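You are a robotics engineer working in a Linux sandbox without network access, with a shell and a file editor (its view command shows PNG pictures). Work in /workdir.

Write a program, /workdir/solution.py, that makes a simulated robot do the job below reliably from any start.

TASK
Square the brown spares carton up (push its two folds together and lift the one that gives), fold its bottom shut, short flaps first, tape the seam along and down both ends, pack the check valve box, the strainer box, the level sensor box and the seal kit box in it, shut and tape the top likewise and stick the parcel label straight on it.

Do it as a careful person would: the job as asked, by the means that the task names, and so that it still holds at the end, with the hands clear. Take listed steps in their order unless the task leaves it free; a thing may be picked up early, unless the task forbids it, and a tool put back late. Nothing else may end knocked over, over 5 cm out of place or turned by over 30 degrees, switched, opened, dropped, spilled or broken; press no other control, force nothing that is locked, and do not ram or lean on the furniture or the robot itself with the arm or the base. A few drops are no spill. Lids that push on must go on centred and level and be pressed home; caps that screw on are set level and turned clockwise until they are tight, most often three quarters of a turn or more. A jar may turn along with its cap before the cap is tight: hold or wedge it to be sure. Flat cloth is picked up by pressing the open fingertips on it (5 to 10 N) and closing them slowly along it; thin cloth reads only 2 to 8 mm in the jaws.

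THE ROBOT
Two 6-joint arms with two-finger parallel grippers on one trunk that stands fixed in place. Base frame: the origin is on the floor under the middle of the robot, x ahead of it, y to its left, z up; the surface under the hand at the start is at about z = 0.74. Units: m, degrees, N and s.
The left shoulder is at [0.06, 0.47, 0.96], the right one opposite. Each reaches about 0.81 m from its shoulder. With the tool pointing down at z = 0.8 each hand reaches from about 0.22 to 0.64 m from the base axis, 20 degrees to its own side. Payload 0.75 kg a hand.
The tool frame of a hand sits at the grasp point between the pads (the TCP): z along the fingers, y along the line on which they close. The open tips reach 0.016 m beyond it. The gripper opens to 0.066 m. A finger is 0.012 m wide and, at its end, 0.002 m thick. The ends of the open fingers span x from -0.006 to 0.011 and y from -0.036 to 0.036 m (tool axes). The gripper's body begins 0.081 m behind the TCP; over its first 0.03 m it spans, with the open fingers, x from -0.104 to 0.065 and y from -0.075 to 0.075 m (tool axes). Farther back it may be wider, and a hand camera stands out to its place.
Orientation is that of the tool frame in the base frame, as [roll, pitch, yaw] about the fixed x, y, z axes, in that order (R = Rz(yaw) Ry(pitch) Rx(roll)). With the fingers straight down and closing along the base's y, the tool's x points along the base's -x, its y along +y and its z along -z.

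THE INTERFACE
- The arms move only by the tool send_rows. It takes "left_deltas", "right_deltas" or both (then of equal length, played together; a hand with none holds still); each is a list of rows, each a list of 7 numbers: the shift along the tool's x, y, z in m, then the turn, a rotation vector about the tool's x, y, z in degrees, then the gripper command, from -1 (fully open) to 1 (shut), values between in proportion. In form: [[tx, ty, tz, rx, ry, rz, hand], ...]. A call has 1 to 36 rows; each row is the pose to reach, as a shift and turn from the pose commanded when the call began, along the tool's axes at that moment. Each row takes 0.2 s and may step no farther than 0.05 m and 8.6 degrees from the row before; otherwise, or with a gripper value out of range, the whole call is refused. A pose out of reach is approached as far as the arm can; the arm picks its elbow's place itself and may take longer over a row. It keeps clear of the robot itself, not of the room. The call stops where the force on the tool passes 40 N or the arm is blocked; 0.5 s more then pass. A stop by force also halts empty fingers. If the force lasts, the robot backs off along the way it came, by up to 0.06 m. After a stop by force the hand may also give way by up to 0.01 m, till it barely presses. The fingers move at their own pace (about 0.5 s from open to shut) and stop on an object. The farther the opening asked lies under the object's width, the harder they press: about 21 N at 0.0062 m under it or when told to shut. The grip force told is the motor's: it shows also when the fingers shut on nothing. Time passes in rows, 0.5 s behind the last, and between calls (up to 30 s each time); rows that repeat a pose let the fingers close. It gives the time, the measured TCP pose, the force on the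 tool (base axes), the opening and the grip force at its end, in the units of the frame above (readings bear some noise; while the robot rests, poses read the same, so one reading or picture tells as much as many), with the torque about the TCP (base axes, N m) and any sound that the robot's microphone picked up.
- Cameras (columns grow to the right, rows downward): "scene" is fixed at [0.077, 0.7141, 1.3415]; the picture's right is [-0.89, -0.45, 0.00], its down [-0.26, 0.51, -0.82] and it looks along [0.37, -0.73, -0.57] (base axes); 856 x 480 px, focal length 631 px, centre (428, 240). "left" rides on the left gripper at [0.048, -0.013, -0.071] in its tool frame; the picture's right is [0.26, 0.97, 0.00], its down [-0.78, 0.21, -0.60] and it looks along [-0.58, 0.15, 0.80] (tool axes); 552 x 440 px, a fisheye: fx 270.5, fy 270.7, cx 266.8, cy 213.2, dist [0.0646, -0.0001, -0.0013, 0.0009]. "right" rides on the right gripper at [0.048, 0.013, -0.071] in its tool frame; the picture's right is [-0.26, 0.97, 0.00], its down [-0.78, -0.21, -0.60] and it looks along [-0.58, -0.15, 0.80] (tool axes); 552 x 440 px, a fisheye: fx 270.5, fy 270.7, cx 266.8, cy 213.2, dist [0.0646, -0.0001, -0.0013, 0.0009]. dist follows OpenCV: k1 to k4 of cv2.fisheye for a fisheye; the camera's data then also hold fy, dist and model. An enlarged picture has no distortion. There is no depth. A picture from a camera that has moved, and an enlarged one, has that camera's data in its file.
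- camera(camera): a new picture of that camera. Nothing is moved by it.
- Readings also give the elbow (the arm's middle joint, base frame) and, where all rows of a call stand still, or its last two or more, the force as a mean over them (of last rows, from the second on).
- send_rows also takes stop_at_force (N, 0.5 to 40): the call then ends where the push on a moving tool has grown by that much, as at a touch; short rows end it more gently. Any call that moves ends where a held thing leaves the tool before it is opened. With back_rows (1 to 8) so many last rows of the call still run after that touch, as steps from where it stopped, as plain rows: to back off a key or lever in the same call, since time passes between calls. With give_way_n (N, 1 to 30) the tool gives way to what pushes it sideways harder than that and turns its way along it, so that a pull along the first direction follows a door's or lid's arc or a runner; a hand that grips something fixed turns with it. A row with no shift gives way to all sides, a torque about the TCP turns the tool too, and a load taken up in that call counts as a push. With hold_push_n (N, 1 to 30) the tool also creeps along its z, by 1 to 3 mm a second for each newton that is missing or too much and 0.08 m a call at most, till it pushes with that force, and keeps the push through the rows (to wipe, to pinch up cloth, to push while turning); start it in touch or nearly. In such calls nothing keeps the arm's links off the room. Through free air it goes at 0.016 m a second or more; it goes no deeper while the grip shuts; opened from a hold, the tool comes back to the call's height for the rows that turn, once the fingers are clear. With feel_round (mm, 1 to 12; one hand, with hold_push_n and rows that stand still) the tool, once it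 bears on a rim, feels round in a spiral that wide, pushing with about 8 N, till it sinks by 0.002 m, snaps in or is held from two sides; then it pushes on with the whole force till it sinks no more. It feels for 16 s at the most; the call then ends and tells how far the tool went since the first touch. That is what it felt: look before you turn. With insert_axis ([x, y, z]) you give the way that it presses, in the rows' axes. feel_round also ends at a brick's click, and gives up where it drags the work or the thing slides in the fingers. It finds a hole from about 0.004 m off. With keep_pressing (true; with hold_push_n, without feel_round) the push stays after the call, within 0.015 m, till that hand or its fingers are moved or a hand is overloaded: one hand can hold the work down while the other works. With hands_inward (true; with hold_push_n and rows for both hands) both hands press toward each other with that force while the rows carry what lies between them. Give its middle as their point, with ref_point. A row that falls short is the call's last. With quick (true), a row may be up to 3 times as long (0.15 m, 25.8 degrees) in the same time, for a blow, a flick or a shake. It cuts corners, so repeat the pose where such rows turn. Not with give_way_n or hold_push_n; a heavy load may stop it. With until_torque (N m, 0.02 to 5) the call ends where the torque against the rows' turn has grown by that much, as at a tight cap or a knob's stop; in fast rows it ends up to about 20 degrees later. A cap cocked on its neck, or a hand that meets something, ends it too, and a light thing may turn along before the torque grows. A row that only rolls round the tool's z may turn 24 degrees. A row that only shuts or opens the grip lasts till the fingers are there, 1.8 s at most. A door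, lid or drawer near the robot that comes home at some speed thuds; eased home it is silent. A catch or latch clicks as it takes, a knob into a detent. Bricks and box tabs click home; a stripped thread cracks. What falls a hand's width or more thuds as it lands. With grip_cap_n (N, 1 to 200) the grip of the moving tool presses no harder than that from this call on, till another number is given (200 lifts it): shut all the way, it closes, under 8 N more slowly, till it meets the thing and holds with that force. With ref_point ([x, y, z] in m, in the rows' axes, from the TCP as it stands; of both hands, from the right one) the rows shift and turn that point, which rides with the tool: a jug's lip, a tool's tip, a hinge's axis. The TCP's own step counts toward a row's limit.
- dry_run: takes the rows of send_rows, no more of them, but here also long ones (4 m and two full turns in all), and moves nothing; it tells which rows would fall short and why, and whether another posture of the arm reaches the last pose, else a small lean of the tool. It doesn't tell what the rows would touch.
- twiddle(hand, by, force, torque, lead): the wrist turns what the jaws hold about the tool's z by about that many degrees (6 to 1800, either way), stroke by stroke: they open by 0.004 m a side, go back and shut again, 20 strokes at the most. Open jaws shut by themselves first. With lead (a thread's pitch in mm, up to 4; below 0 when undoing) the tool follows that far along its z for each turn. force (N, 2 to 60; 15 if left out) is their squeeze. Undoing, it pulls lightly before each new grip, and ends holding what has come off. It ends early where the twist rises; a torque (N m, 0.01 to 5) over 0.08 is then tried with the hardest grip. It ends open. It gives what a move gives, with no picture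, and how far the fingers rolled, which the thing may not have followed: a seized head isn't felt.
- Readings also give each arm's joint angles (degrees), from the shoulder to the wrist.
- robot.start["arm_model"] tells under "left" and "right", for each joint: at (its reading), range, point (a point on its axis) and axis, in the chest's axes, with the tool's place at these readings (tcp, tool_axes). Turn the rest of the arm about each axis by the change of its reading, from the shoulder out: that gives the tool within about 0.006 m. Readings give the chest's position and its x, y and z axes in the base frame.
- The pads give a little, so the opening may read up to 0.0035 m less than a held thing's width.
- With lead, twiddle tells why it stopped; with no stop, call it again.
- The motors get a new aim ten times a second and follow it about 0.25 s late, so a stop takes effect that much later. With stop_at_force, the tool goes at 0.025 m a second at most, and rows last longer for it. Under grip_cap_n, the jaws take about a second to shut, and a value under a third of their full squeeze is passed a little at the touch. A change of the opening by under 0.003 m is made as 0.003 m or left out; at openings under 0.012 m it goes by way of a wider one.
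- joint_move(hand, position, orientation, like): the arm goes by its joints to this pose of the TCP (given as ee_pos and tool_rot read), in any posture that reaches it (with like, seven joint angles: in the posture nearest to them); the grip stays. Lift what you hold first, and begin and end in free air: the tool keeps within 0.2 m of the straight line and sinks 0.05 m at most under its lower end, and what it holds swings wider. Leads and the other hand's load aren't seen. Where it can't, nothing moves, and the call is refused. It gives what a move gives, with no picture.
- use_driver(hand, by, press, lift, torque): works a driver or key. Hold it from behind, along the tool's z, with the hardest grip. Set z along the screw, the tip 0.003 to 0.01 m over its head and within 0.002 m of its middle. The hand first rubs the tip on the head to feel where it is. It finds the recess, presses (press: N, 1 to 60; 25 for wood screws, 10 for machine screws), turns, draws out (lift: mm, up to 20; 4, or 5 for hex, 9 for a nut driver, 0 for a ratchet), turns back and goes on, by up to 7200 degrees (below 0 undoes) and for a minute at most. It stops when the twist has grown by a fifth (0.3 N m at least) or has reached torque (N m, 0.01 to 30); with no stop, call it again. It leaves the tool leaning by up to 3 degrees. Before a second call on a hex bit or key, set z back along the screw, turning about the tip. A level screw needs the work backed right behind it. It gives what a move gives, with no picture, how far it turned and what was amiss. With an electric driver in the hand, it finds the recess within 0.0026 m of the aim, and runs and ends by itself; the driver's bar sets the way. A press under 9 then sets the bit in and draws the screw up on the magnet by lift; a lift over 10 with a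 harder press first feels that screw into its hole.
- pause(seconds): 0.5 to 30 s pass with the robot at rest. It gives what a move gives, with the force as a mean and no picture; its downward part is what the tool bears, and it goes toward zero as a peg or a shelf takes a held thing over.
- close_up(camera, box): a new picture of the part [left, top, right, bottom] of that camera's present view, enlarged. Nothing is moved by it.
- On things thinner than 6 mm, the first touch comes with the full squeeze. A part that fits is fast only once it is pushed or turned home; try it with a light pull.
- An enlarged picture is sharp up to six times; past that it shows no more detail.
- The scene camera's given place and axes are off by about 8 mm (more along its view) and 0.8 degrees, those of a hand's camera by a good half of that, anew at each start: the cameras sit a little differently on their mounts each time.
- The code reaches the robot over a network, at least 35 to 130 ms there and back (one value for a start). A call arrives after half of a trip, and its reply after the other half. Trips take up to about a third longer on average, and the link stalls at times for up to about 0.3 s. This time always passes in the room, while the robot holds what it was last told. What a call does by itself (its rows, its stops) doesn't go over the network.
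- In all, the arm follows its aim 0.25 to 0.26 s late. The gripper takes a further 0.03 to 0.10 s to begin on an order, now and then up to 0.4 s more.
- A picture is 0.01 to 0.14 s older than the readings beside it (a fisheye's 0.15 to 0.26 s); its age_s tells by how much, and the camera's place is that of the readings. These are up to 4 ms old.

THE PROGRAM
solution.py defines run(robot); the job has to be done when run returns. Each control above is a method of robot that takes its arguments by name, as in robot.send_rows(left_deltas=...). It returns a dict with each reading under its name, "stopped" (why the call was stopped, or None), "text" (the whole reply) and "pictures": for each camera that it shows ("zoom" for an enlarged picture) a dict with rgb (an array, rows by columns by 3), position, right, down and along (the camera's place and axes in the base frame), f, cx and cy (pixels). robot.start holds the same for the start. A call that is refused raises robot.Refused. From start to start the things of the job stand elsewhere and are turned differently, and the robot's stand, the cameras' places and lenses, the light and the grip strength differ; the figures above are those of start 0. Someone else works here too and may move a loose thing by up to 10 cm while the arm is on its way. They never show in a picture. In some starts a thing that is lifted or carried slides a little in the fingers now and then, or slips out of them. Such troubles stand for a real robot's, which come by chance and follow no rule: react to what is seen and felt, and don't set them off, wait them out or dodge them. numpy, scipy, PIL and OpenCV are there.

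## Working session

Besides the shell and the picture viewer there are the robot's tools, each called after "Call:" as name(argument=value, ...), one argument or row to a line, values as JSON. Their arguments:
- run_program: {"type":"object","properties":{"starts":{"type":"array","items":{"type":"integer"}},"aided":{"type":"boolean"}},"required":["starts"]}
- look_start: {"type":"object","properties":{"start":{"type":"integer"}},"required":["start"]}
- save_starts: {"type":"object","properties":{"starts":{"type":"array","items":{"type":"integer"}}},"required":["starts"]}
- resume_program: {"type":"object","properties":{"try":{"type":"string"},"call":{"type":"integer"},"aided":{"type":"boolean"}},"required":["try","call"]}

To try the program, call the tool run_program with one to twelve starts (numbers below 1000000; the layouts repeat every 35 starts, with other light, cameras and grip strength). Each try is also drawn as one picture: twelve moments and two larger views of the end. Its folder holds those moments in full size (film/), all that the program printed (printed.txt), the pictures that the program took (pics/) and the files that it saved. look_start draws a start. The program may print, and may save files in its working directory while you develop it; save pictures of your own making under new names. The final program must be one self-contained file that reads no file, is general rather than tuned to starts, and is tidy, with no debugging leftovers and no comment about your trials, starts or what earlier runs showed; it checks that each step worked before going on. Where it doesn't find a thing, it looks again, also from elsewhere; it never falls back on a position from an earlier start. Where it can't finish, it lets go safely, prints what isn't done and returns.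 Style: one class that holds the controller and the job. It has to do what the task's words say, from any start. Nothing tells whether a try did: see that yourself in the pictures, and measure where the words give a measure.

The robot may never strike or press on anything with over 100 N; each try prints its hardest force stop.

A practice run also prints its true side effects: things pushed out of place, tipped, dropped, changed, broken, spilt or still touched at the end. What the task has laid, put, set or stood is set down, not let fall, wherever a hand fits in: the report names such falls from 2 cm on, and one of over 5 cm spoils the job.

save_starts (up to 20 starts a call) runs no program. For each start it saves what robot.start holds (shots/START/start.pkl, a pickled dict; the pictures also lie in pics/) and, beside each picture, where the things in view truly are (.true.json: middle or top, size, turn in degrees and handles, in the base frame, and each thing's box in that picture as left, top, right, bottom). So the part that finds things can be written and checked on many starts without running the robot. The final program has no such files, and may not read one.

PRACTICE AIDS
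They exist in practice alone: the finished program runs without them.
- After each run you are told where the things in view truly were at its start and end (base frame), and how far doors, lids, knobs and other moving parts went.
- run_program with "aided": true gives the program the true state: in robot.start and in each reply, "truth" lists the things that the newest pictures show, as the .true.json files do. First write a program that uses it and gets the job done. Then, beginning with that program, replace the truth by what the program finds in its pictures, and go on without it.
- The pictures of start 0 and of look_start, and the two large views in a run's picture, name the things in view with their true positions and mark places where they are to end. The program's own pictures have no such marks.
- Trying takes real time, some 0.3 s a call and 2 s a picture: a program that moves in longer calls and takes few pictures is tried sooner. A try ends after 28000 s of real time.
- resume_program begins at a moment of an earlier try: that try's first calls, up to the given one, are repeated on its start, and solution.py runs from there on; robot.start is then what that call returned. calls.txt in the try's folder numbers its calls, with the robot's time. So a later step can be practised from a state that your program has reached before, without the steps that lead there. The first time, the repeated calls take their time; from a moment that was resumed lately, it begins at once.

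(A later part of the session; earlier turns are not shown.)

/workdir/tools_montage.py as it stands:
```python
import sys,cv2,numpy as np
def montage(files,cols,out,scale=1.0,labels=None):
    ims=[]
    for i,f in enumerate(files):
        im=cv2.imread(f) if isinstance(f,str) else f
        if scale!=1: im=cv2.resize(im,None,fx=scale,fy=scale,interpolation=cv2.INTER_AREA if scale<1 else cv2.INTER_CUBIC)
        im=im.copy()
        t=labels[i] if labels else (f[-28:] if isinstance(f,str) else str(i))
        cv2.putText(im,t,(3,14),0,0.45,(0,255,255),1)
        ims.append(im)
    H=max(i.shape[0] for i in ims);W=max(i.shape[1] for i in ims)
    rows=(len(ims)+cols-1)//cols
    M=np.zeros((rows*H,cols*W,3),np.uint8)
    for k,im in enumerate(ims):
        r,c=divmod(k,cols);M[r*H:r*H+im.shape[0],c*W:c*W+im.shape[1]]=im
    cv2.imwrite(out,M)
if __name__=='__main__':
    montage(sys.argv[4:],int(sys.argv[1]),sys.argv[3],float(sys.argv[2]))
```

Call:
run_program(
  starts=[10],
  aided=true,
)

```text
start 10: the program ran to its end; ended at 2 s after 8 calls; force stops 0; side effects: none; picture: runs/003_start10/film.png
truly, at the start (base frame, m): brown spares carton middle [0.414, -0.162, 0.742], turned -87.0 degrees; check valve box middle [0.314, 0.261, 0.757], turned 28.0 degrees; brown spares carton inside top [0.372, -0.165, 0.818], turned -87.0 degrees; strainer box middle [0.261, 0.108, 0.76], turned -146.0 degrees; level sensor box middle [0.372, 0.105, 0.755], turned 45.0 degrees; seal kit box middle [0.475, 0.076, 0.754], turned 72.0 degrees; parcel label middle [0.591, 0.129, 0.815], turned -111.0 degrees; brown spares carton back bottom flap middle [0.336, -0.317, 0.751], turned to 0.0 degrees (shut 90.0, open 0.0); brown spares carton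 front bottom flap middle [0.328, -0.167, 0.742], turned to 0.0 degrees (shut 90.0, open 0.0); brown spares carton left bottom flap middle [0.329, -0.132, 0.748], turned to 0.0 degrees (shut 90.0, open 0.0); brown spares carton back wall middle [0.422, -0.312, 0.751], turned to 178.0 degrees (shut 90.0, open 0.0); brown spares carton left wall middle [0.412, -0.127, 0.748], turned to 2.0 degrees (shut 90.0, open 0.0); brown spares carton right bottom flap middle [0.342, -0.352, 0.744], turned to -0.0 degrees (shut 90.0, open 0.0); brown spares carton right wall middle [0.424, -0.347, 0.744], turned to 2.0 degrees (shut 90.0, open 0.0); brown spares carton back top flap middle [0.508, -0.307, 0.751], turned to 0.0 degrees (shut 90.0, open 0.0); brown spares carton front top flap middle [0.5, -0.157, 0.742], turned to 0.0 degrees (shut 90.0, open 0.0)
truly, at the end (base frame, m): brown spares carton middle [0.414, -0.162, 0.742], turned -87.0 degrees; check valve box middle [0.314, 0.261, 0.757], turned 28.0 degrees; brown spares carton inside top [0.372, -0.165, 0.818], turned -87.0 degrees; strainer box middle [0.261, 0.108, 0.76], turned -146.0 degrees; level sensor box middle [0.372, 0.105, 0.755], turned 45.0 degrees; seal kit box middle [0.475, 0.076, 0.754], turned 72.0 degrees; parcel label middle [0.591, 0.129, 0.815], turned -111.0 degrees; brown spares carton back bottom flap middle [0.336, -0.317, 0.751], turned to 0.0 degrees (shut 90.0, open 0.0); brown spares carton front bottom flap middle [0.328, -0.167, 0.742], turned to 0.0 degrees (shut 90.0, open 0.0); brown spares carton left bottom flap middle [0.329, -0.132, 0.748], turned to 0.0 degrees (shut 90.0, open 0.0); brown spares carton back wall middle [0.422, -0.312, 0.751], turned to 178.0 degrees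 (shut 90.0, open 0.0); brown spares carton left wall middle [0.412, -0.127, 0.748], turned to 2.0 degrees (shut 90.0, open 0.0); brown spares carton right bottom flap middle [0.342, -0.352, 0.744], turned to -0.0 degrees (shut 90.0, open 0.0); brown spares carton right wall middle [0.424, -0.347, 0.744], turned to 2.0 degrees (shut 90.0, open 0.0); brown spares carton back top flap middle [0.508, -0.307, 0.751], turned to 0.0 degrees (shut 90.0, open 0.0); brown spares carton front top flap middle [0.5, -0.157, 0.742], turned to 0.0 degrees (shut 90.0, open 0.0)
truly, parts that move: brown spares carton back bottom flap turns from 90 (shut) to 0 (open) degrees: 0 at the start, 0 to 0 on the way, 0 at the end; brown spares carton front bottom flap turns from 90 (shut) to 0 (open) degrees: 0 at the start, 0 to 0 on the way, 0 at the end; brown spares carton left bottom flap turns from 90 (shut) to 0 (open) degrees: 0 at the start, 0 to 0 on the way, 0 at the end; brown spares carton back wall turns from 90 (shut) to 0 (open) degrees: 178 at the start, 178 to 178 on the way, 178 at the end; brown spares carton left wall turns from 90 (shut) to 0 (open) degrees: 2 at the start, 2 to 2 on the way, 2 at the end; brown spares carton right bottom flap turns from 90 (shut) to 0 (open) degrees: -0 at the start, -0 to -0 on the way, -0 at the end; brown spares carton right wall turns from 90 (shut) to 0 (open) degrees: 2 at the start, 2 to 2 on the way, 2 at the end; brown spares carton back top flap turns from 90 (shut) to 0 (open) degrees: 0 at the start, 0 to 0 on the way, 0 at the end
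 spares carton back wall', 'centre': [0.422, -0.312, 0.751], 'moves': 'turns', 'axis': [-1.0, -0.06, 0.0], 'pivot': [0.428, -0.422, 0.749], 'now': 178.0, 'shut_open': [90.0, 0.0]}
{'name': 'brown spares carton left wall', 'centre': [0.412, -0.127, 0.748], 'moves': 'turns', 'axis': [-1.0, -0.06, 0.0], 'pivot': [0.416, -0.202, 0.749], 'now': 2.0, 'shut_open': [90.0, 0.0]}
{'name': 'brown spares carton right bottom flap', 'centre': [0.342, -0.352, 0.744], 'handles': [[0.311, -0.329, 0.744]], 'moves': 'turns', 'axis': [-0.06, 1.0, -0.03], 'pivot': [0.38, -0.349, 0.744], 'now': -0.0, 'shut_open': [90.0, 0.0]}
{'name': 'brown spares carton right wall', 'centre': [0.424, -0.347, 0.744], 'moves': 'turns', 'axis': [-1.0, -0.06, 0.0], 'pivot': [0.42, -0.272, 0.743], 'now': 2.0, 'shut_open': [90.0, 0.0]}
{'name': 'brown spares carton back top flap', 'centre': [0.508, -0.307, 0.751], 'handles': [[0.538, -0.305, 0.751]], 'moves': 'turns', 'axis': [-0.06, 1.0, 0.0], 'pivot': [0.47, -0.309, 0.751], 'now': 0.0, 'shut_open': [90.0, 0.0]}
{'name': 'brown spares carton front top flap', 'centre': [0.5, -0.157, 0.742], 'handles': [[0.53, -0.156, 0.742]], 'moves': 'turns', 'axis': [0.06, -1.0, 0.0], 'pivot': [0.462, -0.16, 0.742], 'now': 0.0, 'shut_open': [90.0, 0.0]}
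1.71 times; it has an f, cx and cy of its own
time_s: 2.2
left_ee_pos: [0.2802, 0.0758, 1.0491]
left_tool_rot: [179.3, -0.3, 179.9]
left_ft_force: [1.0, -3.3, 2.8]
left_moment: [0.29, 0.19, -0.01]
left_opening: 0.0659
left_gripper_force: 0.1
left_joint angles: [60.8, 19.3, 0.0, 65.9, 0.0, 95.6, 60.7]
left_elbow: [0.136, 0.3338, 1.2231]
right_ee_pos: [0.355, -0.2222, 1.0686]
right_tool_rot: [-179.5, -0.7, 180.0]
right_ft_force: [-4.6, -2.2, -6.2]
right_moment: [0.23, -0.4, -0.05]
right_opening: 0.0659
right_gripper_force: 0.1
right_joint angles: [40.0, 5.6, 0.0, 81.4, 0.1, 93.9, 39.9]
right_elbow: [0.128, -0.4129, 1.2529]
right joints allow a turn about the tool's z of: [130.0, -210.0]
chest position: [0.0, -0.0, 0.96]
chest axes: [[1.0, 0.0, 0.0], [0.0, 1.0, 0.0], [0.0, 0.0, 1.0]]
dict_keys(['stopped', 'text', 'time_s', 'left_ee_pos', 'left_tool_rot', 'left_ft_force', 'left_moment', 'left_opening', 'left_gripper_force', 'left_joint angles', 'left_elbow', 'right_ee_pos', 'right_tool_rot', 'right_ft_force', 'right_moment', 'right_opening', 'right_gripper_force', 'right_joint angles', 'right_elbow', "right joints allow a turn about the tool's z of", 'chest position', 'chest axes', 'truth', 'pictures'])
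dict_keys([])
```

```bash
cd /workdir; ls -R runs/003_start10 | head -60; head -c 600 runs/003_start10/printed.txt; cat runs/003_start10/calls.txt; grep -n "enlarg\|times" runs/003_start10/printed.txt | cut -c1-300
```

```text
runs/003_start10:
calls.txt
film
film.png
pics
printed.txt
solution.py
z1.png
z1a.png
z1b.png
z1c.png
z2.png
z3.png
z4.png

runs/003_start10/film:
00_0s.png
01_0s.png
02_0s.png
03_0s.png
04_0s.png
05_0s.png
06_2s.png
07_2s.png
08_2s.png
09_2s.png
10_2s.png
11_2s.png

runs/003_start10/pics:
000_left.json
000_left.png
000_right.json
000_right.png
000_scene.json
000_scene.png
001_zoom.json
001_zoom.png
002_zoom.json
002_zoom.png
003_zoom.json
003_zoom.png
004_zoom.json
004_zoom.png
005_zoom.json
005_zoom.png
006_zoom.json
006_zoom.png
007_zoom.json
007_zoom.png
['Refused', 'start']
{'name': 'brown spares carton', 'centre': [0.414, -0.162, 0.742], 'size': [0.22, 0.096, 0.004], 'yaw': -87.0, 'tilt': 0, 'foot_top_z': [0.74, 0.743]}
{'name': 'check valve box', 'centre': [0.314, 0.261, 0.757], 'size': [0.07, 0.045, 0.035], 'yaw': 28.0, 'tilt': 0, 'foot_top_z': [0.74, 0.775]}
{'name': 'brown spares carton inside', 'top': [0.372, -0.165, 0.818], 'size': [0.208, 0.138], 'yaw': -87.0}
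{'name': 'strainer box', 'centre': [0.261, 0.108, 0.76], 'size': [0.06, 0.04, 0.04], 'yaw': -146.0, 'tilt': 0, 'foot_top_z': [0.74, 0.78]}
{'name': 'level sensor box', 'centre':1 0.1 s close_up
2 0.2 s close_up
3 0.3 s close_up
4 0.4 s close_up
5 0.5 s close_up
6 0.6 s close_up
7 0.6 s close_up
8 2.2 s send_rows
18:1.71 times; it has an f, cx and cy of its own
```

View /workdir/runs/003_start10/film.png

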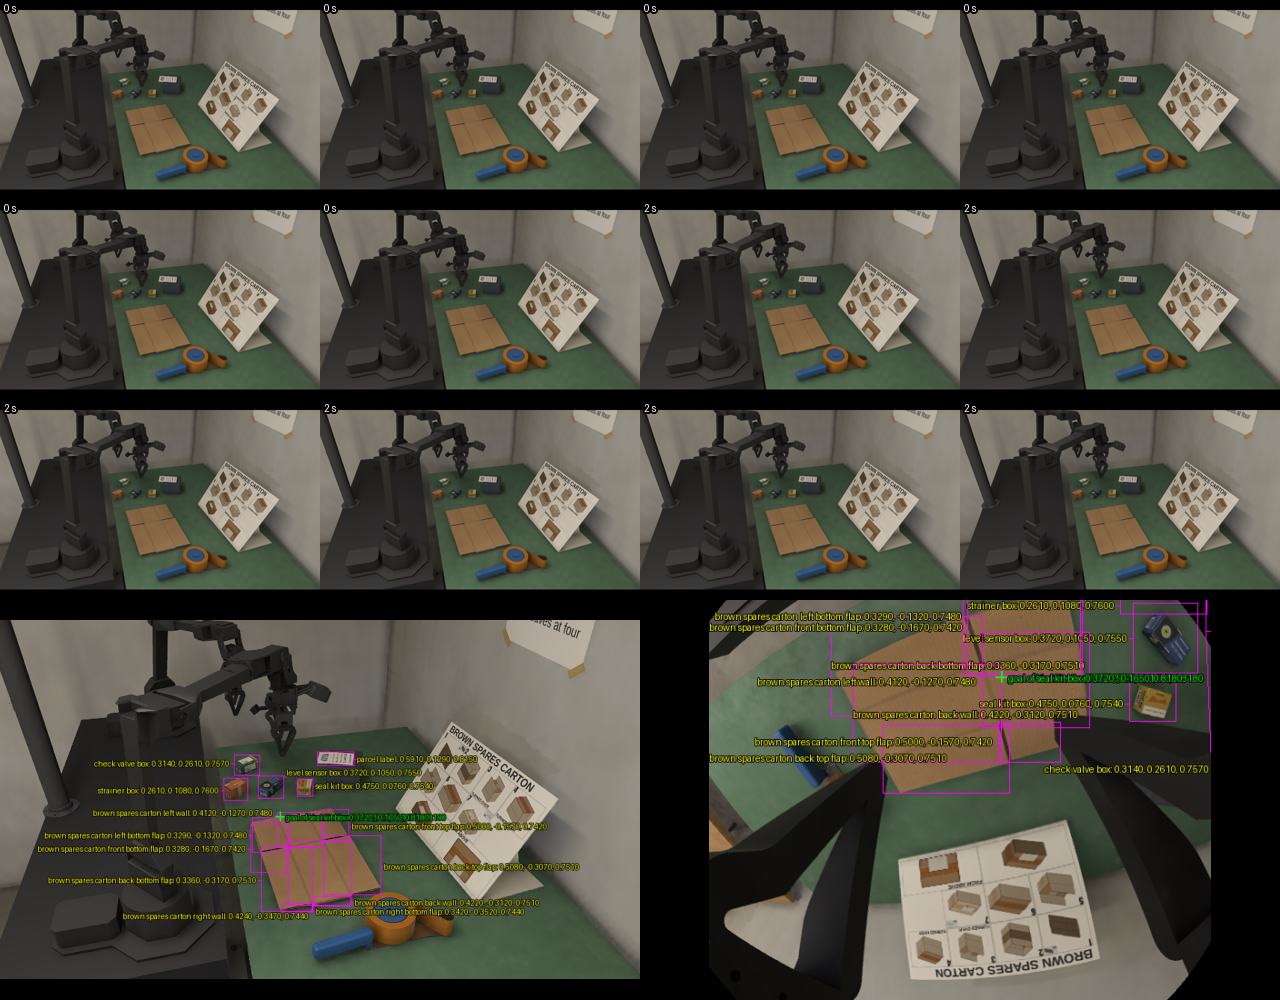

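```bash
cd /workdir; R=runs/003_start10; python3 tools_montage.py 2 1 tmp/m.png $R/z1.png $R/z1a.png $R/z1b.png $R/z1c.png $R/z2.png $R/z3.png
```

```text
(no output)
```

View /workdir/tmp/m.png

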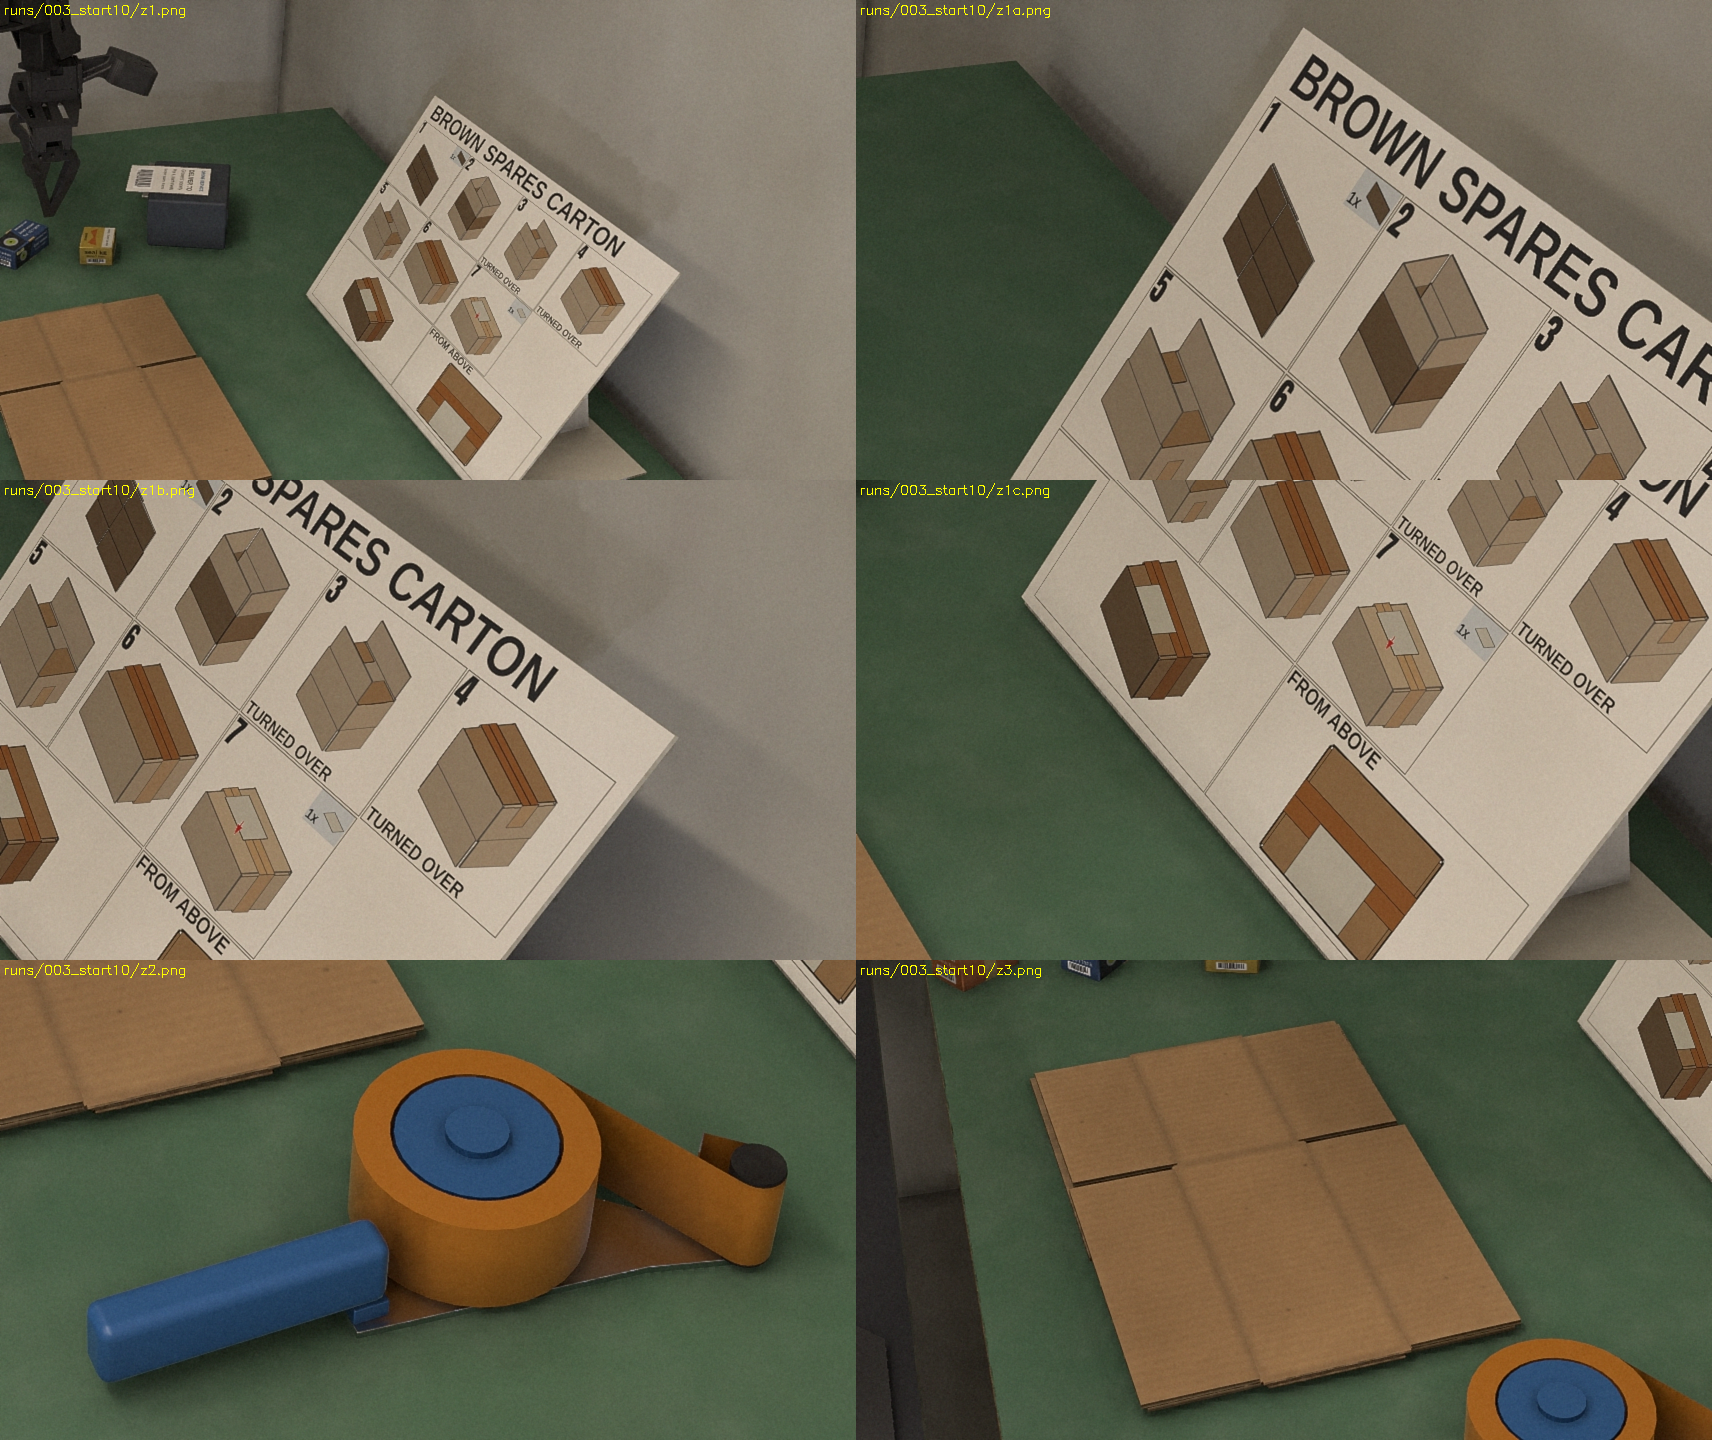

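```bash
cd /workdir; python3 tools_montage.py 4 0.56 tmp/m.png $(for i in $(seq 12 34); do echo shots/$i/pics/000_scene.png; done); python3 -c "
import pickle
for s in range(35):
    d=pickle.load(open(f'shots/{s}/start.pkl','rb'))
    p=d['pictures']['scene']
    print(s,p['position'],p['along'],p['f'],d['left_ee_pos'],d['right_ee_pos'],d['chest position'],d['arm_model']['left']['point'][1], d['pictures']['left']['f'])
"
```

```text
0 [0.077  0.7141 1.3415] [ 0.3699 -0.7306 -0.5739] 630.9 [0.3194, 0.1536, 1.0336] [0.3847, -0.1631, 0.9704] [0.0, 0.0, 0.9599] [0.06, 0.47, 0.0] 270.5
1 [0.1516 0.6439 1.4839] [ 0.2516 -0.6596 -0.7083] 553.3 [0.3219, 0.148, 1.0594] [0.3472, -0.0697, 1.0113] [-0.0, 0.0, 0.9599] [0.06, 0.47, 0.0] 270.5
2 [0.4058 0.1607 1.768 ] [ 0.0127 -0.2076 -0.9781] 517.6 [0.3816, 0.1702, 0.9835] [0.3056, -0.1786, 1.0719] [-0.0, 0.0, 0.9601] [0.06, 0.47, 0.0] 270.5
3 [ 0.3802 -0.6895  1.4028] [ 0.1218  0.7667 -0.6303] 479.3 [0.4437, 0.3588, 1.0185] [0.3487, -0.0602, 0.9844] [0.0, 0.0001, 0.9599] [0.06, 0.47, 0.0] 270.5
4 [ 0.1908 -1.0585  1.4827] [ 0.2341  0.7999 -0.5526] 659.4 [0.446, 0.2565, 0.9725] [0.3907, -0.1476, 0.9711] [-0.0, -0.0001, 0.9599] [0.06, 0.47, 0.0] 270.5
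5 [ 0.2421 -0.7127  1.3831] [ 0.2206  0.7337 -0.6426] 481.8 [0.3264, 0.138, 1.0109] [0.2666, -0.1145, 1.079] [-0.0001, 0.0001, 0.96] [0.06, 0.47, 0.0] 270.5
6 [0.2588 0.6485 1.5671] [ 0.1256 -0.6235 -0.7717] 562.0 [0.3849, 0.1629, 0.975] [0.2795, -0.0772, 1.0765] [0.0, 0.0002, 0.9601] [0.06, 0.47, 0.0] 270.5
7 [ 0.2337 -0.939   1.8064] [ 0.2483  0.6494 -0.7188] 659.4 [0.3709, 0.1928, 1.0151] [0.2766, -0.0867, 1.0784] [0.0002, -0.0, 0.9597] [0.06, 0.47, 0.0] 270.5
8 [ 0.1541 -0.7482  1.5186] [ 0.3401  0.6085 -0.7169] 659.4 [0.3815, 0.1721, 0.9874] [0.3371, -0.1092, 1.0416] [-0.0001, -0.0001, 0.9599] [0.06, 0.47, 0.0] 270.5
9 [ 0.1368 -0.6807  1.5743] [ 0.2872  0.5917 -0.7533] 508.1 [0.3394, 0.1011, 0.9839] [0.3248, -0.1392, 0.996] [-0.0001, -0.0002, 0.9599] [0.06, 0.47, 0.0] 270.5
10 [ 0.1962 -1.221   1.5693] [ 0.2177  0.807  -0.5489] 659.4 [0.2802, 0.0758, 1.0492] [0.3551, -0.2216, 1.0221] [0.0, -0.0, 0.96] [0.06, 0.47, 0.0] 270.5
11 [ 0.1661 -0.6226  1.4372] [ 0.2947  0.6273 -0.7209] 539.0 [0.3674, 0.2005, 1.0125] [0.3459, -0.0746, 1.0033] [-0.0, 0.0, 0.9599] [0.06, 0.47, 0.0] 270.5
12 [0.1839 0.708  1.3158] [ 0.2802 -0.7744 -0.5673] 585.4 [0.3514, 0.2266, 1.02] [0.3412, -0.0936, 1.0112] [0.0001, 0.0, 0.96] [0.06, 0.47, 0.0] 270.5
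13 [ 0.1741 -0.7194  1.5527] [ 0.2412  0.5803 -0.7779] 597.4 [0.2871, 0.0433, 1.0612] [0.3164, -0.1591, 1.0637] [-0.0, -0.0002, 0.9601] [0.06, 0.47, 0.0] 270.5
14 [ 0.1921 -0.6053  1.6755] [ 0.2234  0.474  -0.8518] 536.2 [0.3451, 0.0805, 1.0255] [0.3718, -0.1907, 0.9711] [0.0, -0.0001, 0.96] [0.06, 0.47, 0.0] 270.5
15 [ 0.341  -0.6055  1.6348] [ 0.1798  0.5125 -0.8396] 567.5 [0.2756, 0.0919, 1.0753] [0.3318, -0.1242, 1.0263] [0.0001, 0.0, 0.96] [0.06, 0.47, 0.0] 270.5
16 [ 0.1232 -0.7792  1.4431] [ 0.4299  0.6123 -0.6636] 571.0 [0.3297, 0.13, 1.004] [0.3146, -0.1628, 1.065] [-0.0001, 0.0, 0.9601] [0.06, 0.47, 0.0] 270.5
17 [ 0.32   -0.5511  1.6178] [ 0.1416  0.4832 -0.864 ] 497.4 [0.3726, 0.1895, 1.0165] [0.3959, -0.1335, 0.9714] [-0.0001, -0.0001, 0.9602] [0.06, 0.47, 0.0] 270.5
18 [-0.1148  0.5717  1.8365] [ 0.3803 -0.5631 -0.7337] 659.4 [0.3452, 0.0788, 1.0389] [0.3617, -0.2096, 1.0456] [0.0, -0.0001, 0.9601] [0.06, 0.47, 0.0] 270.5
19 [ 0.4311 -0.8419  1.4006] [ 0.1093  0.785  -0.6098] 611.0 [0.384, 0.1647, 0.9825] [0.3702, -0.1942, 1.0298] [0.0, -0.0, 0.96] [0.06, 0.47, 0.0] 270.5
20 [ 0.2328 -0.7606  1.8752] [ 0.1487  0.5272 -0.8367] 659.4 [0.3245, 0.1409, 1.0454] [0.3345, -0.1163, 0.9874] [-0.0001, 0.0001, 0.96] [0.06, 0.47, 0.0] 270.5
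21 [-0.0338 -0.8363  2.2295] [ 0.302   0.48   -0.8236] 659.4 [0.3508, 0.2796, 0.9854] [0.2788, -0.0796, 1.0487] [-0.0001, 0.0, 0.9599] [0.06, 0.47, 0.0] 270.5
22 [ 0.3823 -0.648   1.5871] [ 0.1445  0.5684 -0.81  ] 473.7 [0.3468, 0.0721, 1.0366] [0.319, -0.1535, 1.0516] [0.0002, -0.0, 0.9601] [0.06, 0.47, 0.0] 270.5
23 [ 0.3024 -0.65    1.4962] [ 0.1471  0.6922 -0.7065] 487.1 [0.4109, 0.3057, 0.9809] [0.2769, -0.0854, 1.0744] [0.0, -0.0001, 0.9599] [0.06, 0.47, 0.0] 270.5
24 [ 0.183 -0.793  1.401] [ 0.3188  0.6924 -0.6473] 659.4 [0.4673, 0.282, 0.9766] [0.3269, -0.1358, 0.9981] [-0.0002, -0.0002, 0.9601] [0.06, 0.47, 0.0] 270.5
25 [ 0.1738 -0.705   1.4972] [ 0.2662  0.6317 -0.7281] 483.9 [0.3258, 0.1386, 1.0094] [0.3335, -0.1196, 1.0399] [-0.0003, 0.0001, 0.96] [0.06, 0.47, 0.0] 270.5
26 [ 0.2677 -0.7618  1.3927] [ 0.1658  0.7077 -0.6868] 585.5 [0.3725, 0.1907, 0.9876] [0.3283, -0.1321, 0.9919] [-0.0001, 0.0, 0.9601] [0.06, 0.47, 0.0] 270.5
27 [ 0.2364 -0.8176  1.4168] [ 0.2794  0.7519 -0.5971] 548.0 [0.3279, 0.1337, 1.0385] [0.2782, -0.0828, 1.0702] [-0.0001, 0.0, 0.96] [0.06, 0.47, 0.0] 270.5
28 [ 0.2576 -0.8022  1.3904] [ 0.1983  0.7524 -0.6282] 542.6 [0.3192, 0.153, 1.0622] [0.3391, -0.1014, 1.0279] [-0.0002, 0.0001, 0.9599] [0.06, 0.47, 0.0] 270.5
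29 [ 0.404 -0.668  1.435] [ 0.061   0.725  -0.6861] 482.6 [0.4595, 0.327, 0.9817] [0.2817, -0.071, 1.0738] [-0.0001, -0.0001, 0.96] [0.06, 0.47, 0.0] 270.5
30 [0.1314 0.6923 1.4912] [ 0.3209 -0.6562 -0.683 ] 586.8 [0.3547, 0.2225, 1.0535] [0.2847, -0.0508, 0.9493] [-0.0, 0.0001, 0.9601] [0.06, 0.47, 0.0] 270.5
31 [ 0.2175 -0.8176  1.4174] [ 0.273   0.6714 -0.689 ] 658.0 [0.3296, 0.1291, 0.9964] [0.4178, -0.2451, 1.0173] [0.0001, 0.0001, 0.96] [0.06, 0.47, 0.0] 270.5
32 [ 0.442  -0.7556  1.4862] [ 0.0508  0.6526 -0.756 ] 505.2 [0.3432, 0.0848, 1.0008] [0.3656, -0.2035, 1.0307] [0.0, -0.0001, 0.9602] [0.06, 0.47, 0.0] 270.5
33 [-0.4317  0.6002  1.6137] [ 0.6393 -0.5133 -0.5725] 659.4 [0.3864, 0.1596, 0.9869] [0.3593, -0.2132, 1.067] [-0.0001, -0.0, 0.96] [0.06, 0.47, 0.0] 270.5
34 [0.064  0.6332 1.8964] [ 0.2932 -0.461  -0.8375] 659.4 [0.4207, 0.2459, 0.9904] [0.3345, -0.1149, 0.9957] [-0.0, 0.0001, 0.96] [0.06, 0.47, 0.0] 270.5
```

View /workdir/tmp/m.png

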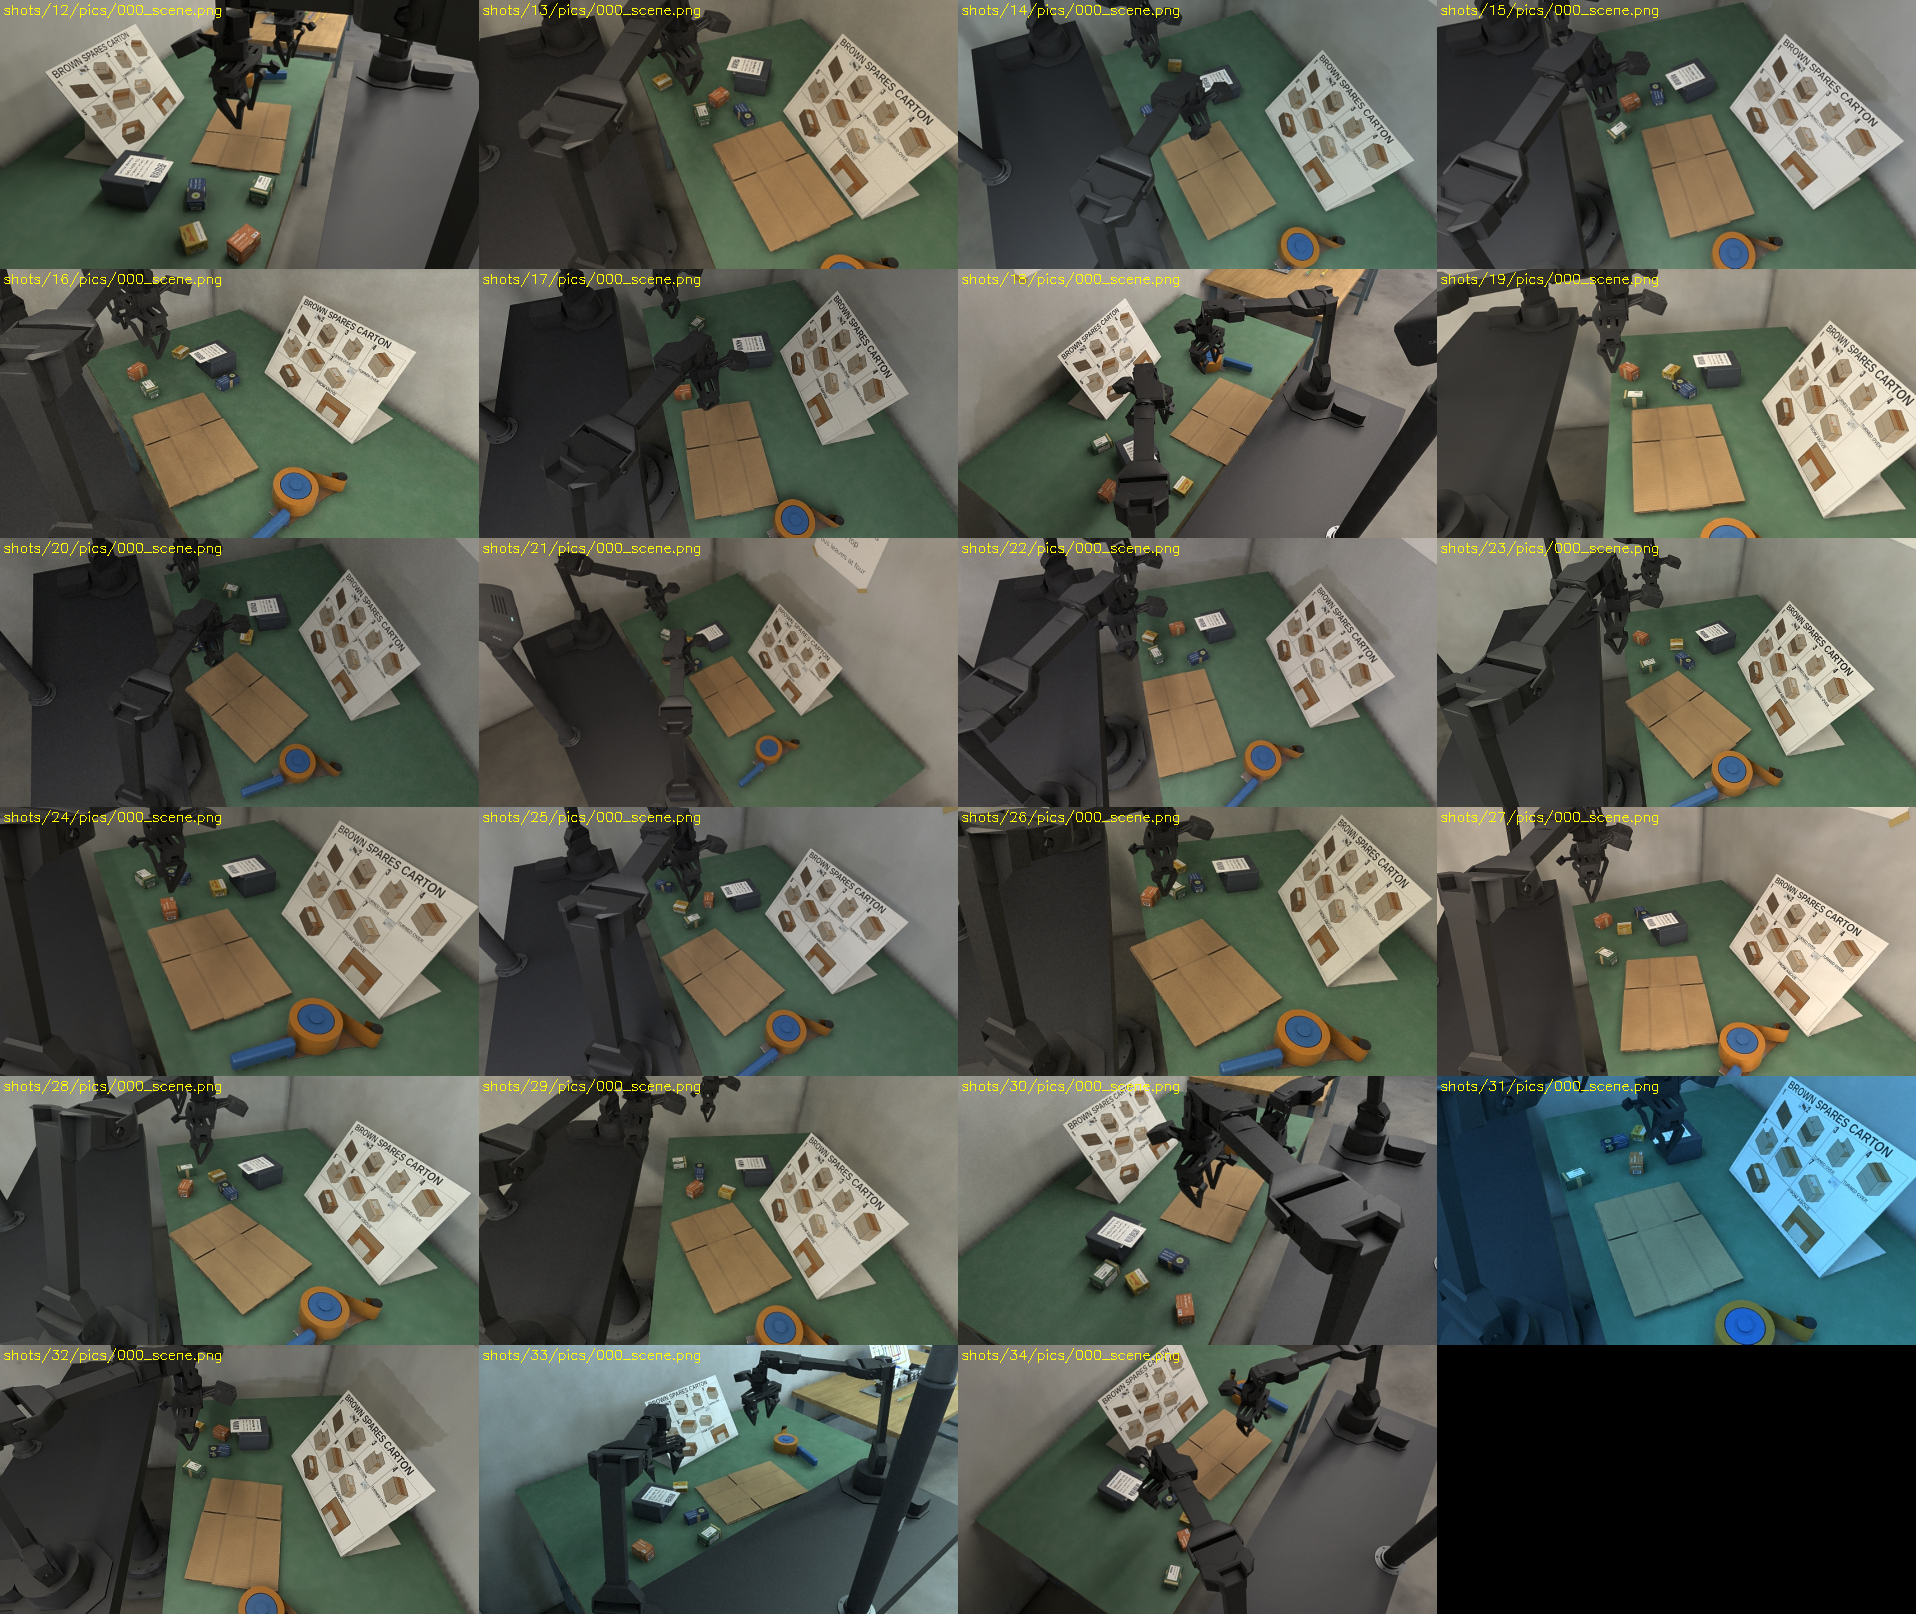

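```bash
mkdir -p /workdir/dev; cd /workdir; cat > dev/base.py <<'E'
import time
import numpy as np, cv2
from scipy.spatial.transform import Rotation as Rot
np.set_printoptions(precision=4, suppress=True, linewidth=160)
TABLE=0.74
def V(*a): return np.array(a,float)
def unit(v):
    v=np.asarray(v,float); return v/np.linalg.norm(v)
def rx(d): return Rot.from_euler('x',d,degrees=True).as_matrix()
def ry(d): return Rot.from_euler('y',d,degrees=True).as_matrix()
def rz(d): return Rot.from_euler('z',d,degrees=True).as_matrix()
def raxis(a,d): return Rot.from_rotvec(unit(a)*np.radians(d)).as_matrix()
def pose(p=(0,0,0),R=None):
    T=np.eye(4); T[:3,3]=p
    if R is not None: T[:3,:3]=R
    return T
def inv(T): return pose(-T[:3,:3].T@T[:3,3],T[:3,:3].T)
def app(T,p): return np.asarray(p,float)@T[:3,:3].T+T[:3,3]
def aim(z,x):
    z=unit(z); x=np.asarray(x,float); x=unit(x-z*(x@z)); return np.column_stack([x,np.cross(z,x),z])
def down(yaw=0): return rz(yaw)@np.diag([-1.,1,-1])
def rvec(R): return Rot.from_matrix(R).as_rotvec(degrees=True)
def blend(A,B,s):
    return pose(A[:3,3]+(B[:3,3]-A[:3,3])*s, A[:3,:3]@Rot.from_rotvec(rvec(A[:3,:3].T@B[:3,:3])*s,degrees=True).as_matrix())
def shifted(T,d): return pose(T[:3,3]+np.asarray(d,float),T[:3,:3])
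def cam_pose(p): return pose(p['position'],np.column_stack([p['right'],p['down'],p['along']]))
def project(p,X,T=None):
    T=cam_pose(p) if T is None else T
    c=(np.asarray(X,float)-T[:3,3])@T[:3,:3]
    if p.get('model')=='fisheye':
        r=np.hypot(c[...,0],c[...,1])+1e-12; th=np.arctan2(r,c[...,2]); k=p['dist']
        d=th*(1+k[0]*th**2+k[1]*th**4+k[2]*th**6+k[3]*th**8)
        return np.stack([p['cx']+p['f']*d*c[...,0]/r,p['cy']+p['fy']*d*c[...,1]/r],-1)
    return np.stack([p['cx']+p['f']*c[...,0]/c[...,2],p['cy']+p['f']*c[...,1]/c[...,2]],-1)
def rays(p,uv,T=None):
    T=cam_pose(p) if T is None else T
    uv=np.asarray(uv,float)
    x=(uv[...,0]-p['cx'])/p['f']; y=(uv[...,1]-p['cy'])/p.get('fy',p['f'])
    if p.get('model')=='fisheye':
        d=np.hypot(x,y)+1e-12; th=d.copy(); k=p['dist']
        for _ in range(8): th=d/(1+k[0]*th**2+k[1]*th**4+k[2]*th**6+k[3]*th**8)
        c=np.stack([np.sin(th)*x/d,np.sin(th)*y/d,np.cos(th)],-1)
    else: c=np.stack([x,y,np.ones_like(x)],-1)
    return c@T[:3,:3].T
def on_plane(p,uv,z,T=None):
    T=cam_pose(p) if T is None else T
    r=rays(p,uv,T); return T[:3,3]+r*((z-T[2,3])/r[...,2])[...,None]
SIDE={'left':1,'right':-1}
LO=V(-175,-104,2,-175,-105,-175); HI=V(175,70,178,175,126,175)
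UP=np.hypot(.06,.3); UPA=np.degrees(np.arctan2(.06,.3))
def chain(hand,q):
    s=SIDE[hand]
    R1=rz(-s*q[0]); sh=V(.06,.47*s,.96)
    R2=R1@ry(q[1]); el=sh+R2@V(.06,0,.3)
    R3=R2@ry(q[2]); wr=el+R3@V(0,0,.3)
    R4=R3@rz(-s*q[3]); R5=R4@ry(q[4]); R6=R5@rz(-s*q[5])
    return pose(wr+R6@V(0,0,.2),R6),sh,el,wr,(R1,R2,R3,R4,R5)
def fk(hand,q): return chain(hand,q)[0]
def ik(hand,T,near=None):
    s=SIDE[hand]; w=T[:3,3]-.2*T[:3,2]-V(.06,.47*s,.96)
    r=np.hypot(w[0],w[1]); d=np.linalg.norm(w)
    c=(d*d+UP*UP-.09)/(2*d*UP)
    if abs(c)>1: return None
    a=np.degrees(np.arctan2(r,w[2])-np.arccos(c))
    q1=-s*np.degrees(np.arctan2(w[1],w[0])); q2=a-UPA
    q3=np.degrees(np.arctan2(r-UP*np.sin(np.radians(a)),w[2]-UP*np.cos(np.radians(a))))%360-q2
    M=(rz(-s*q1)@ry(q2+q3)).T@T[:3,:3]
    b=np.degrees(np.arccos(np.clip(M[2,2],-1,1))); a4=np.degrees(np.arctan2(M[1,2],M[0,2])); a6=np.degrees(np.arctan2(M[2,1],-M[2,0]))
    wrap=lambda x:(x+180)%360-180
    S=[V(q1,q2,q3,wrap(-s*a4),b,wrap(-s*a6)),V(q1,q2,q3,wrap(-s*a4+180),-b,wrap(-s*a6+180))]
    if near is None: return S[0]
    return min(S,key=lambda q:np.abs(q-near).sum())
class Ctl:
    def __init__(s,robot):
        s.robot=robot; s.last=robot.start; s.n=0
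        s.cmd={h:s.meas(h) for h in SIDE}; s.grip={h:-1. for h in SIDE}
    def meas(s,h): return pose(s.last[h+'_ee_pos'],Rot.from_euler('xyz',s.last[h+'_tool_rot'],degrees=True).as_matrix())
    def q(s,h): return np.delete(np.array(s.last[h+'_joint angles']),2)
    def F(s,h): return np.array(s.last[h+'_ft_force'])
    def call(s,name,**kw):
        r=getattr(s.robot,name)(**kw); s.n+=1
        if 'left_ee_pos' in r: s.last=r
        return r
    def play(s,paths,**kw):
        n=max(len(p) for p in paths.values())
        for i in range(0,n,36):
            args={}; ends={}
            for h,p in paths.items():
                p=(list(p)+[p[-1]]*n)[:n][i:i+36]; B=inv(s.cmd[h]); rows=[]
                for T,g in p:
                    D=B@T; rows.append([float(v) for v in (*D[:3,3],*rvec(D[:3,:3]),g)])
                args[h+'_deltas']=rows; ends[h]=p[-1]
            r=s.call('send_rows',**args,**kw)
            for h in paths: s.cmd[h],s.grip[h]=ends[h]
            if r['stopped']:
                print('STOP',s.n,r['stopped'])
                for h in paths: s.cmd[h]=s.meas(h)
                return r
        return r
    def move(s,left=None,right=None,lg=None,rg=None,step=.04,turn=8,hold=0,**kw):
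        W={h:(w if isinstance(w,list) else [w]) for h,w in (('left',left),('right',right)) if w is not None}
        G={'left':s.grip['left'] if lg is None else lg,'right':s.grip['right'] if rg is None else rg}
        if lg is not None and 'left' not in W: W['left']=[s.cmd['left']]
        if rg is not None and 'right' not in W: W['right']=[s.cmd['right']]
        m=max(len(w) for w in W.values()); cur={h:s.cmd[h] for h in W}; P={h:[] for h in W}
        for k in range(m):
            nxt={h:w[min(k,len(w)-1)] for h,w in W.items()}
            n=max(max(int(np.ceil(max(np.linalg.norm(nxt[h][:3,3]-cur[h][:3,3])/step,np.linalg.norm(rvec(cur[h][:3,:3].T@nxt[h][:3,:3]))/turn)-1e-6)) for h in W),1)
            for h in W: P[h]+=[(blend(cur[h],nxt[h],(i+1)/n),G[h]) for i in range(n)]
            cur=nxt
        for h in W: P[h]+=[P[h][-1]]*hold
        return s.play(P,**kw)
    def jmove(s,h,T,like=None):
        kw={} if like is None else {'like':[float(v) for v in np.insert(like,2,0)]}
        r=s.call('joint_move',hand=h,position=[float(v) for v in T[:3,3]],orientation=[float(v) for v in Rot.from_matrix(T[:3,:3]).as_euler('xyz',degrees=True)],**kw)
        s.cmd[h]=T
        if r['stopped']: print('STOP',s.n,r['stopped']); s.cmd[h]=s.meas(h)
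        return r
    def pic(s,c,name=None):
        r=s.call('camera',camera=c); p=r['pictures'][c]; s.truth=r.get('truth')
        if name: cv2.imwrite(name+'.png',p['rgb'][...,::-1])
        return p
    def zoom(s,c,box,name=None):
        r=s.call('close_up',camera=c,box=[int(v) for v in box]); p=r['pictures']['zoom']; s.truth=r.get('truth')
        if name: cv2.imwrite(name+'.png',p['rgb'][...,::-1])
        return p
    def show(s,tag='',hands=('left','right')):
        for h in hands:
            M=s.meas(h); C=s.cmd[h]
            print(f"[{s.n}] t={s.last['time_s']} {tag} {h[0]} p={M[:3,3]} e={np.round(1000*(M[:3,3]-C[:3,3]),1)} a={np.round(rvec(M[:3,:3]@C[:3,:3].T),1)} F={s.F(h)} o={s.last[h+'_opening']} g={s.last[h+'_gripper_force']}")
E
python3 - <<'E'
exec(open('dev/base.py').read())
import pickle
for i in (0,3,10):
    d=pickle.load(open(f'shots/{i}/start.pkl','rb'))
    for h in SIDE:
        q=np.delete(d['arm_model'][h]['at'],2); T=fk(h,q)
        M=pose(d[h+'_ee_pos'],Rot.from_euler('xyz',d[h+'_tool_rot'],degrees=True).as_matrix())
        print(h,T[:3,3]-M[:3,3],rvec(T[:3,:3]@M[:3,:3].T),ik(h,M)-q)
d=pickle.load(open(f'shots/10/start.pkl','rb'));p=d['pictures']['scene']
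print(on_plane(p,[[517,386],[594,396],[425,440],[485,420]],0.795))
print(on_plane(p,[[280,285],[330,475],[270,180],[500,160],[856,440]],0.74))
E
```

```text
left [ 0.0002 -0.0005 -0.0004] [-0.03    0.0564 -0.0478] [ 0.0086 -0.1049  0.0699 -0.0619  0.0225  0.0587]
right [ 0.0002  0.0004 -0.0004] [0.0374 0.042  0.0439] [ 0.0081 -0.0912  0.0663 -0.0561  0.0201  0.0621]
left [ 0.0004 -0.0001 -0.0002] [-0.0366  0.0631 -0.0445] [ 0.033  -0.1172  0.1218 -0.052  -0.0549  0.0827]
right [-0.0001  0.0003 -0.0005] [0.0147 0.0049 0.0377] [-0.0194 -0.0452 -0.0264 -0.0123  0.0808  0.0186]
left [ 0.0002 -0.0003 -0.0004] [-0.0013  0.0695 -0.0359] [ 0.0279 -0.1019  0.0827 -0.0607 -0.0134  0.0586]
right [ 0.0003  0.0004 -0.0003] [0.0219 0.0933 0.095 ] [ 0.0177 -0.1313  0.1216 -0.0763 -0.0475  0.1205]
[[ 0.5299 -0.5306  0.795 ]
 [ 0.6389 -0.5822  0.795 ]
 [ 0.3602 -0.5963  0.795 ]
 [ 0.4574 -0.5835  0.795 ]]
[[ 0.1842 -0.086   0.74  ]
 [ 0.219  -0.5777  0.74  ]
 [ 0.1951  0.3884  0.74  ]
 [ 0.8272  0.341   0.74  ]
 [ 1.024  -0.7279  0.74  ]]
```

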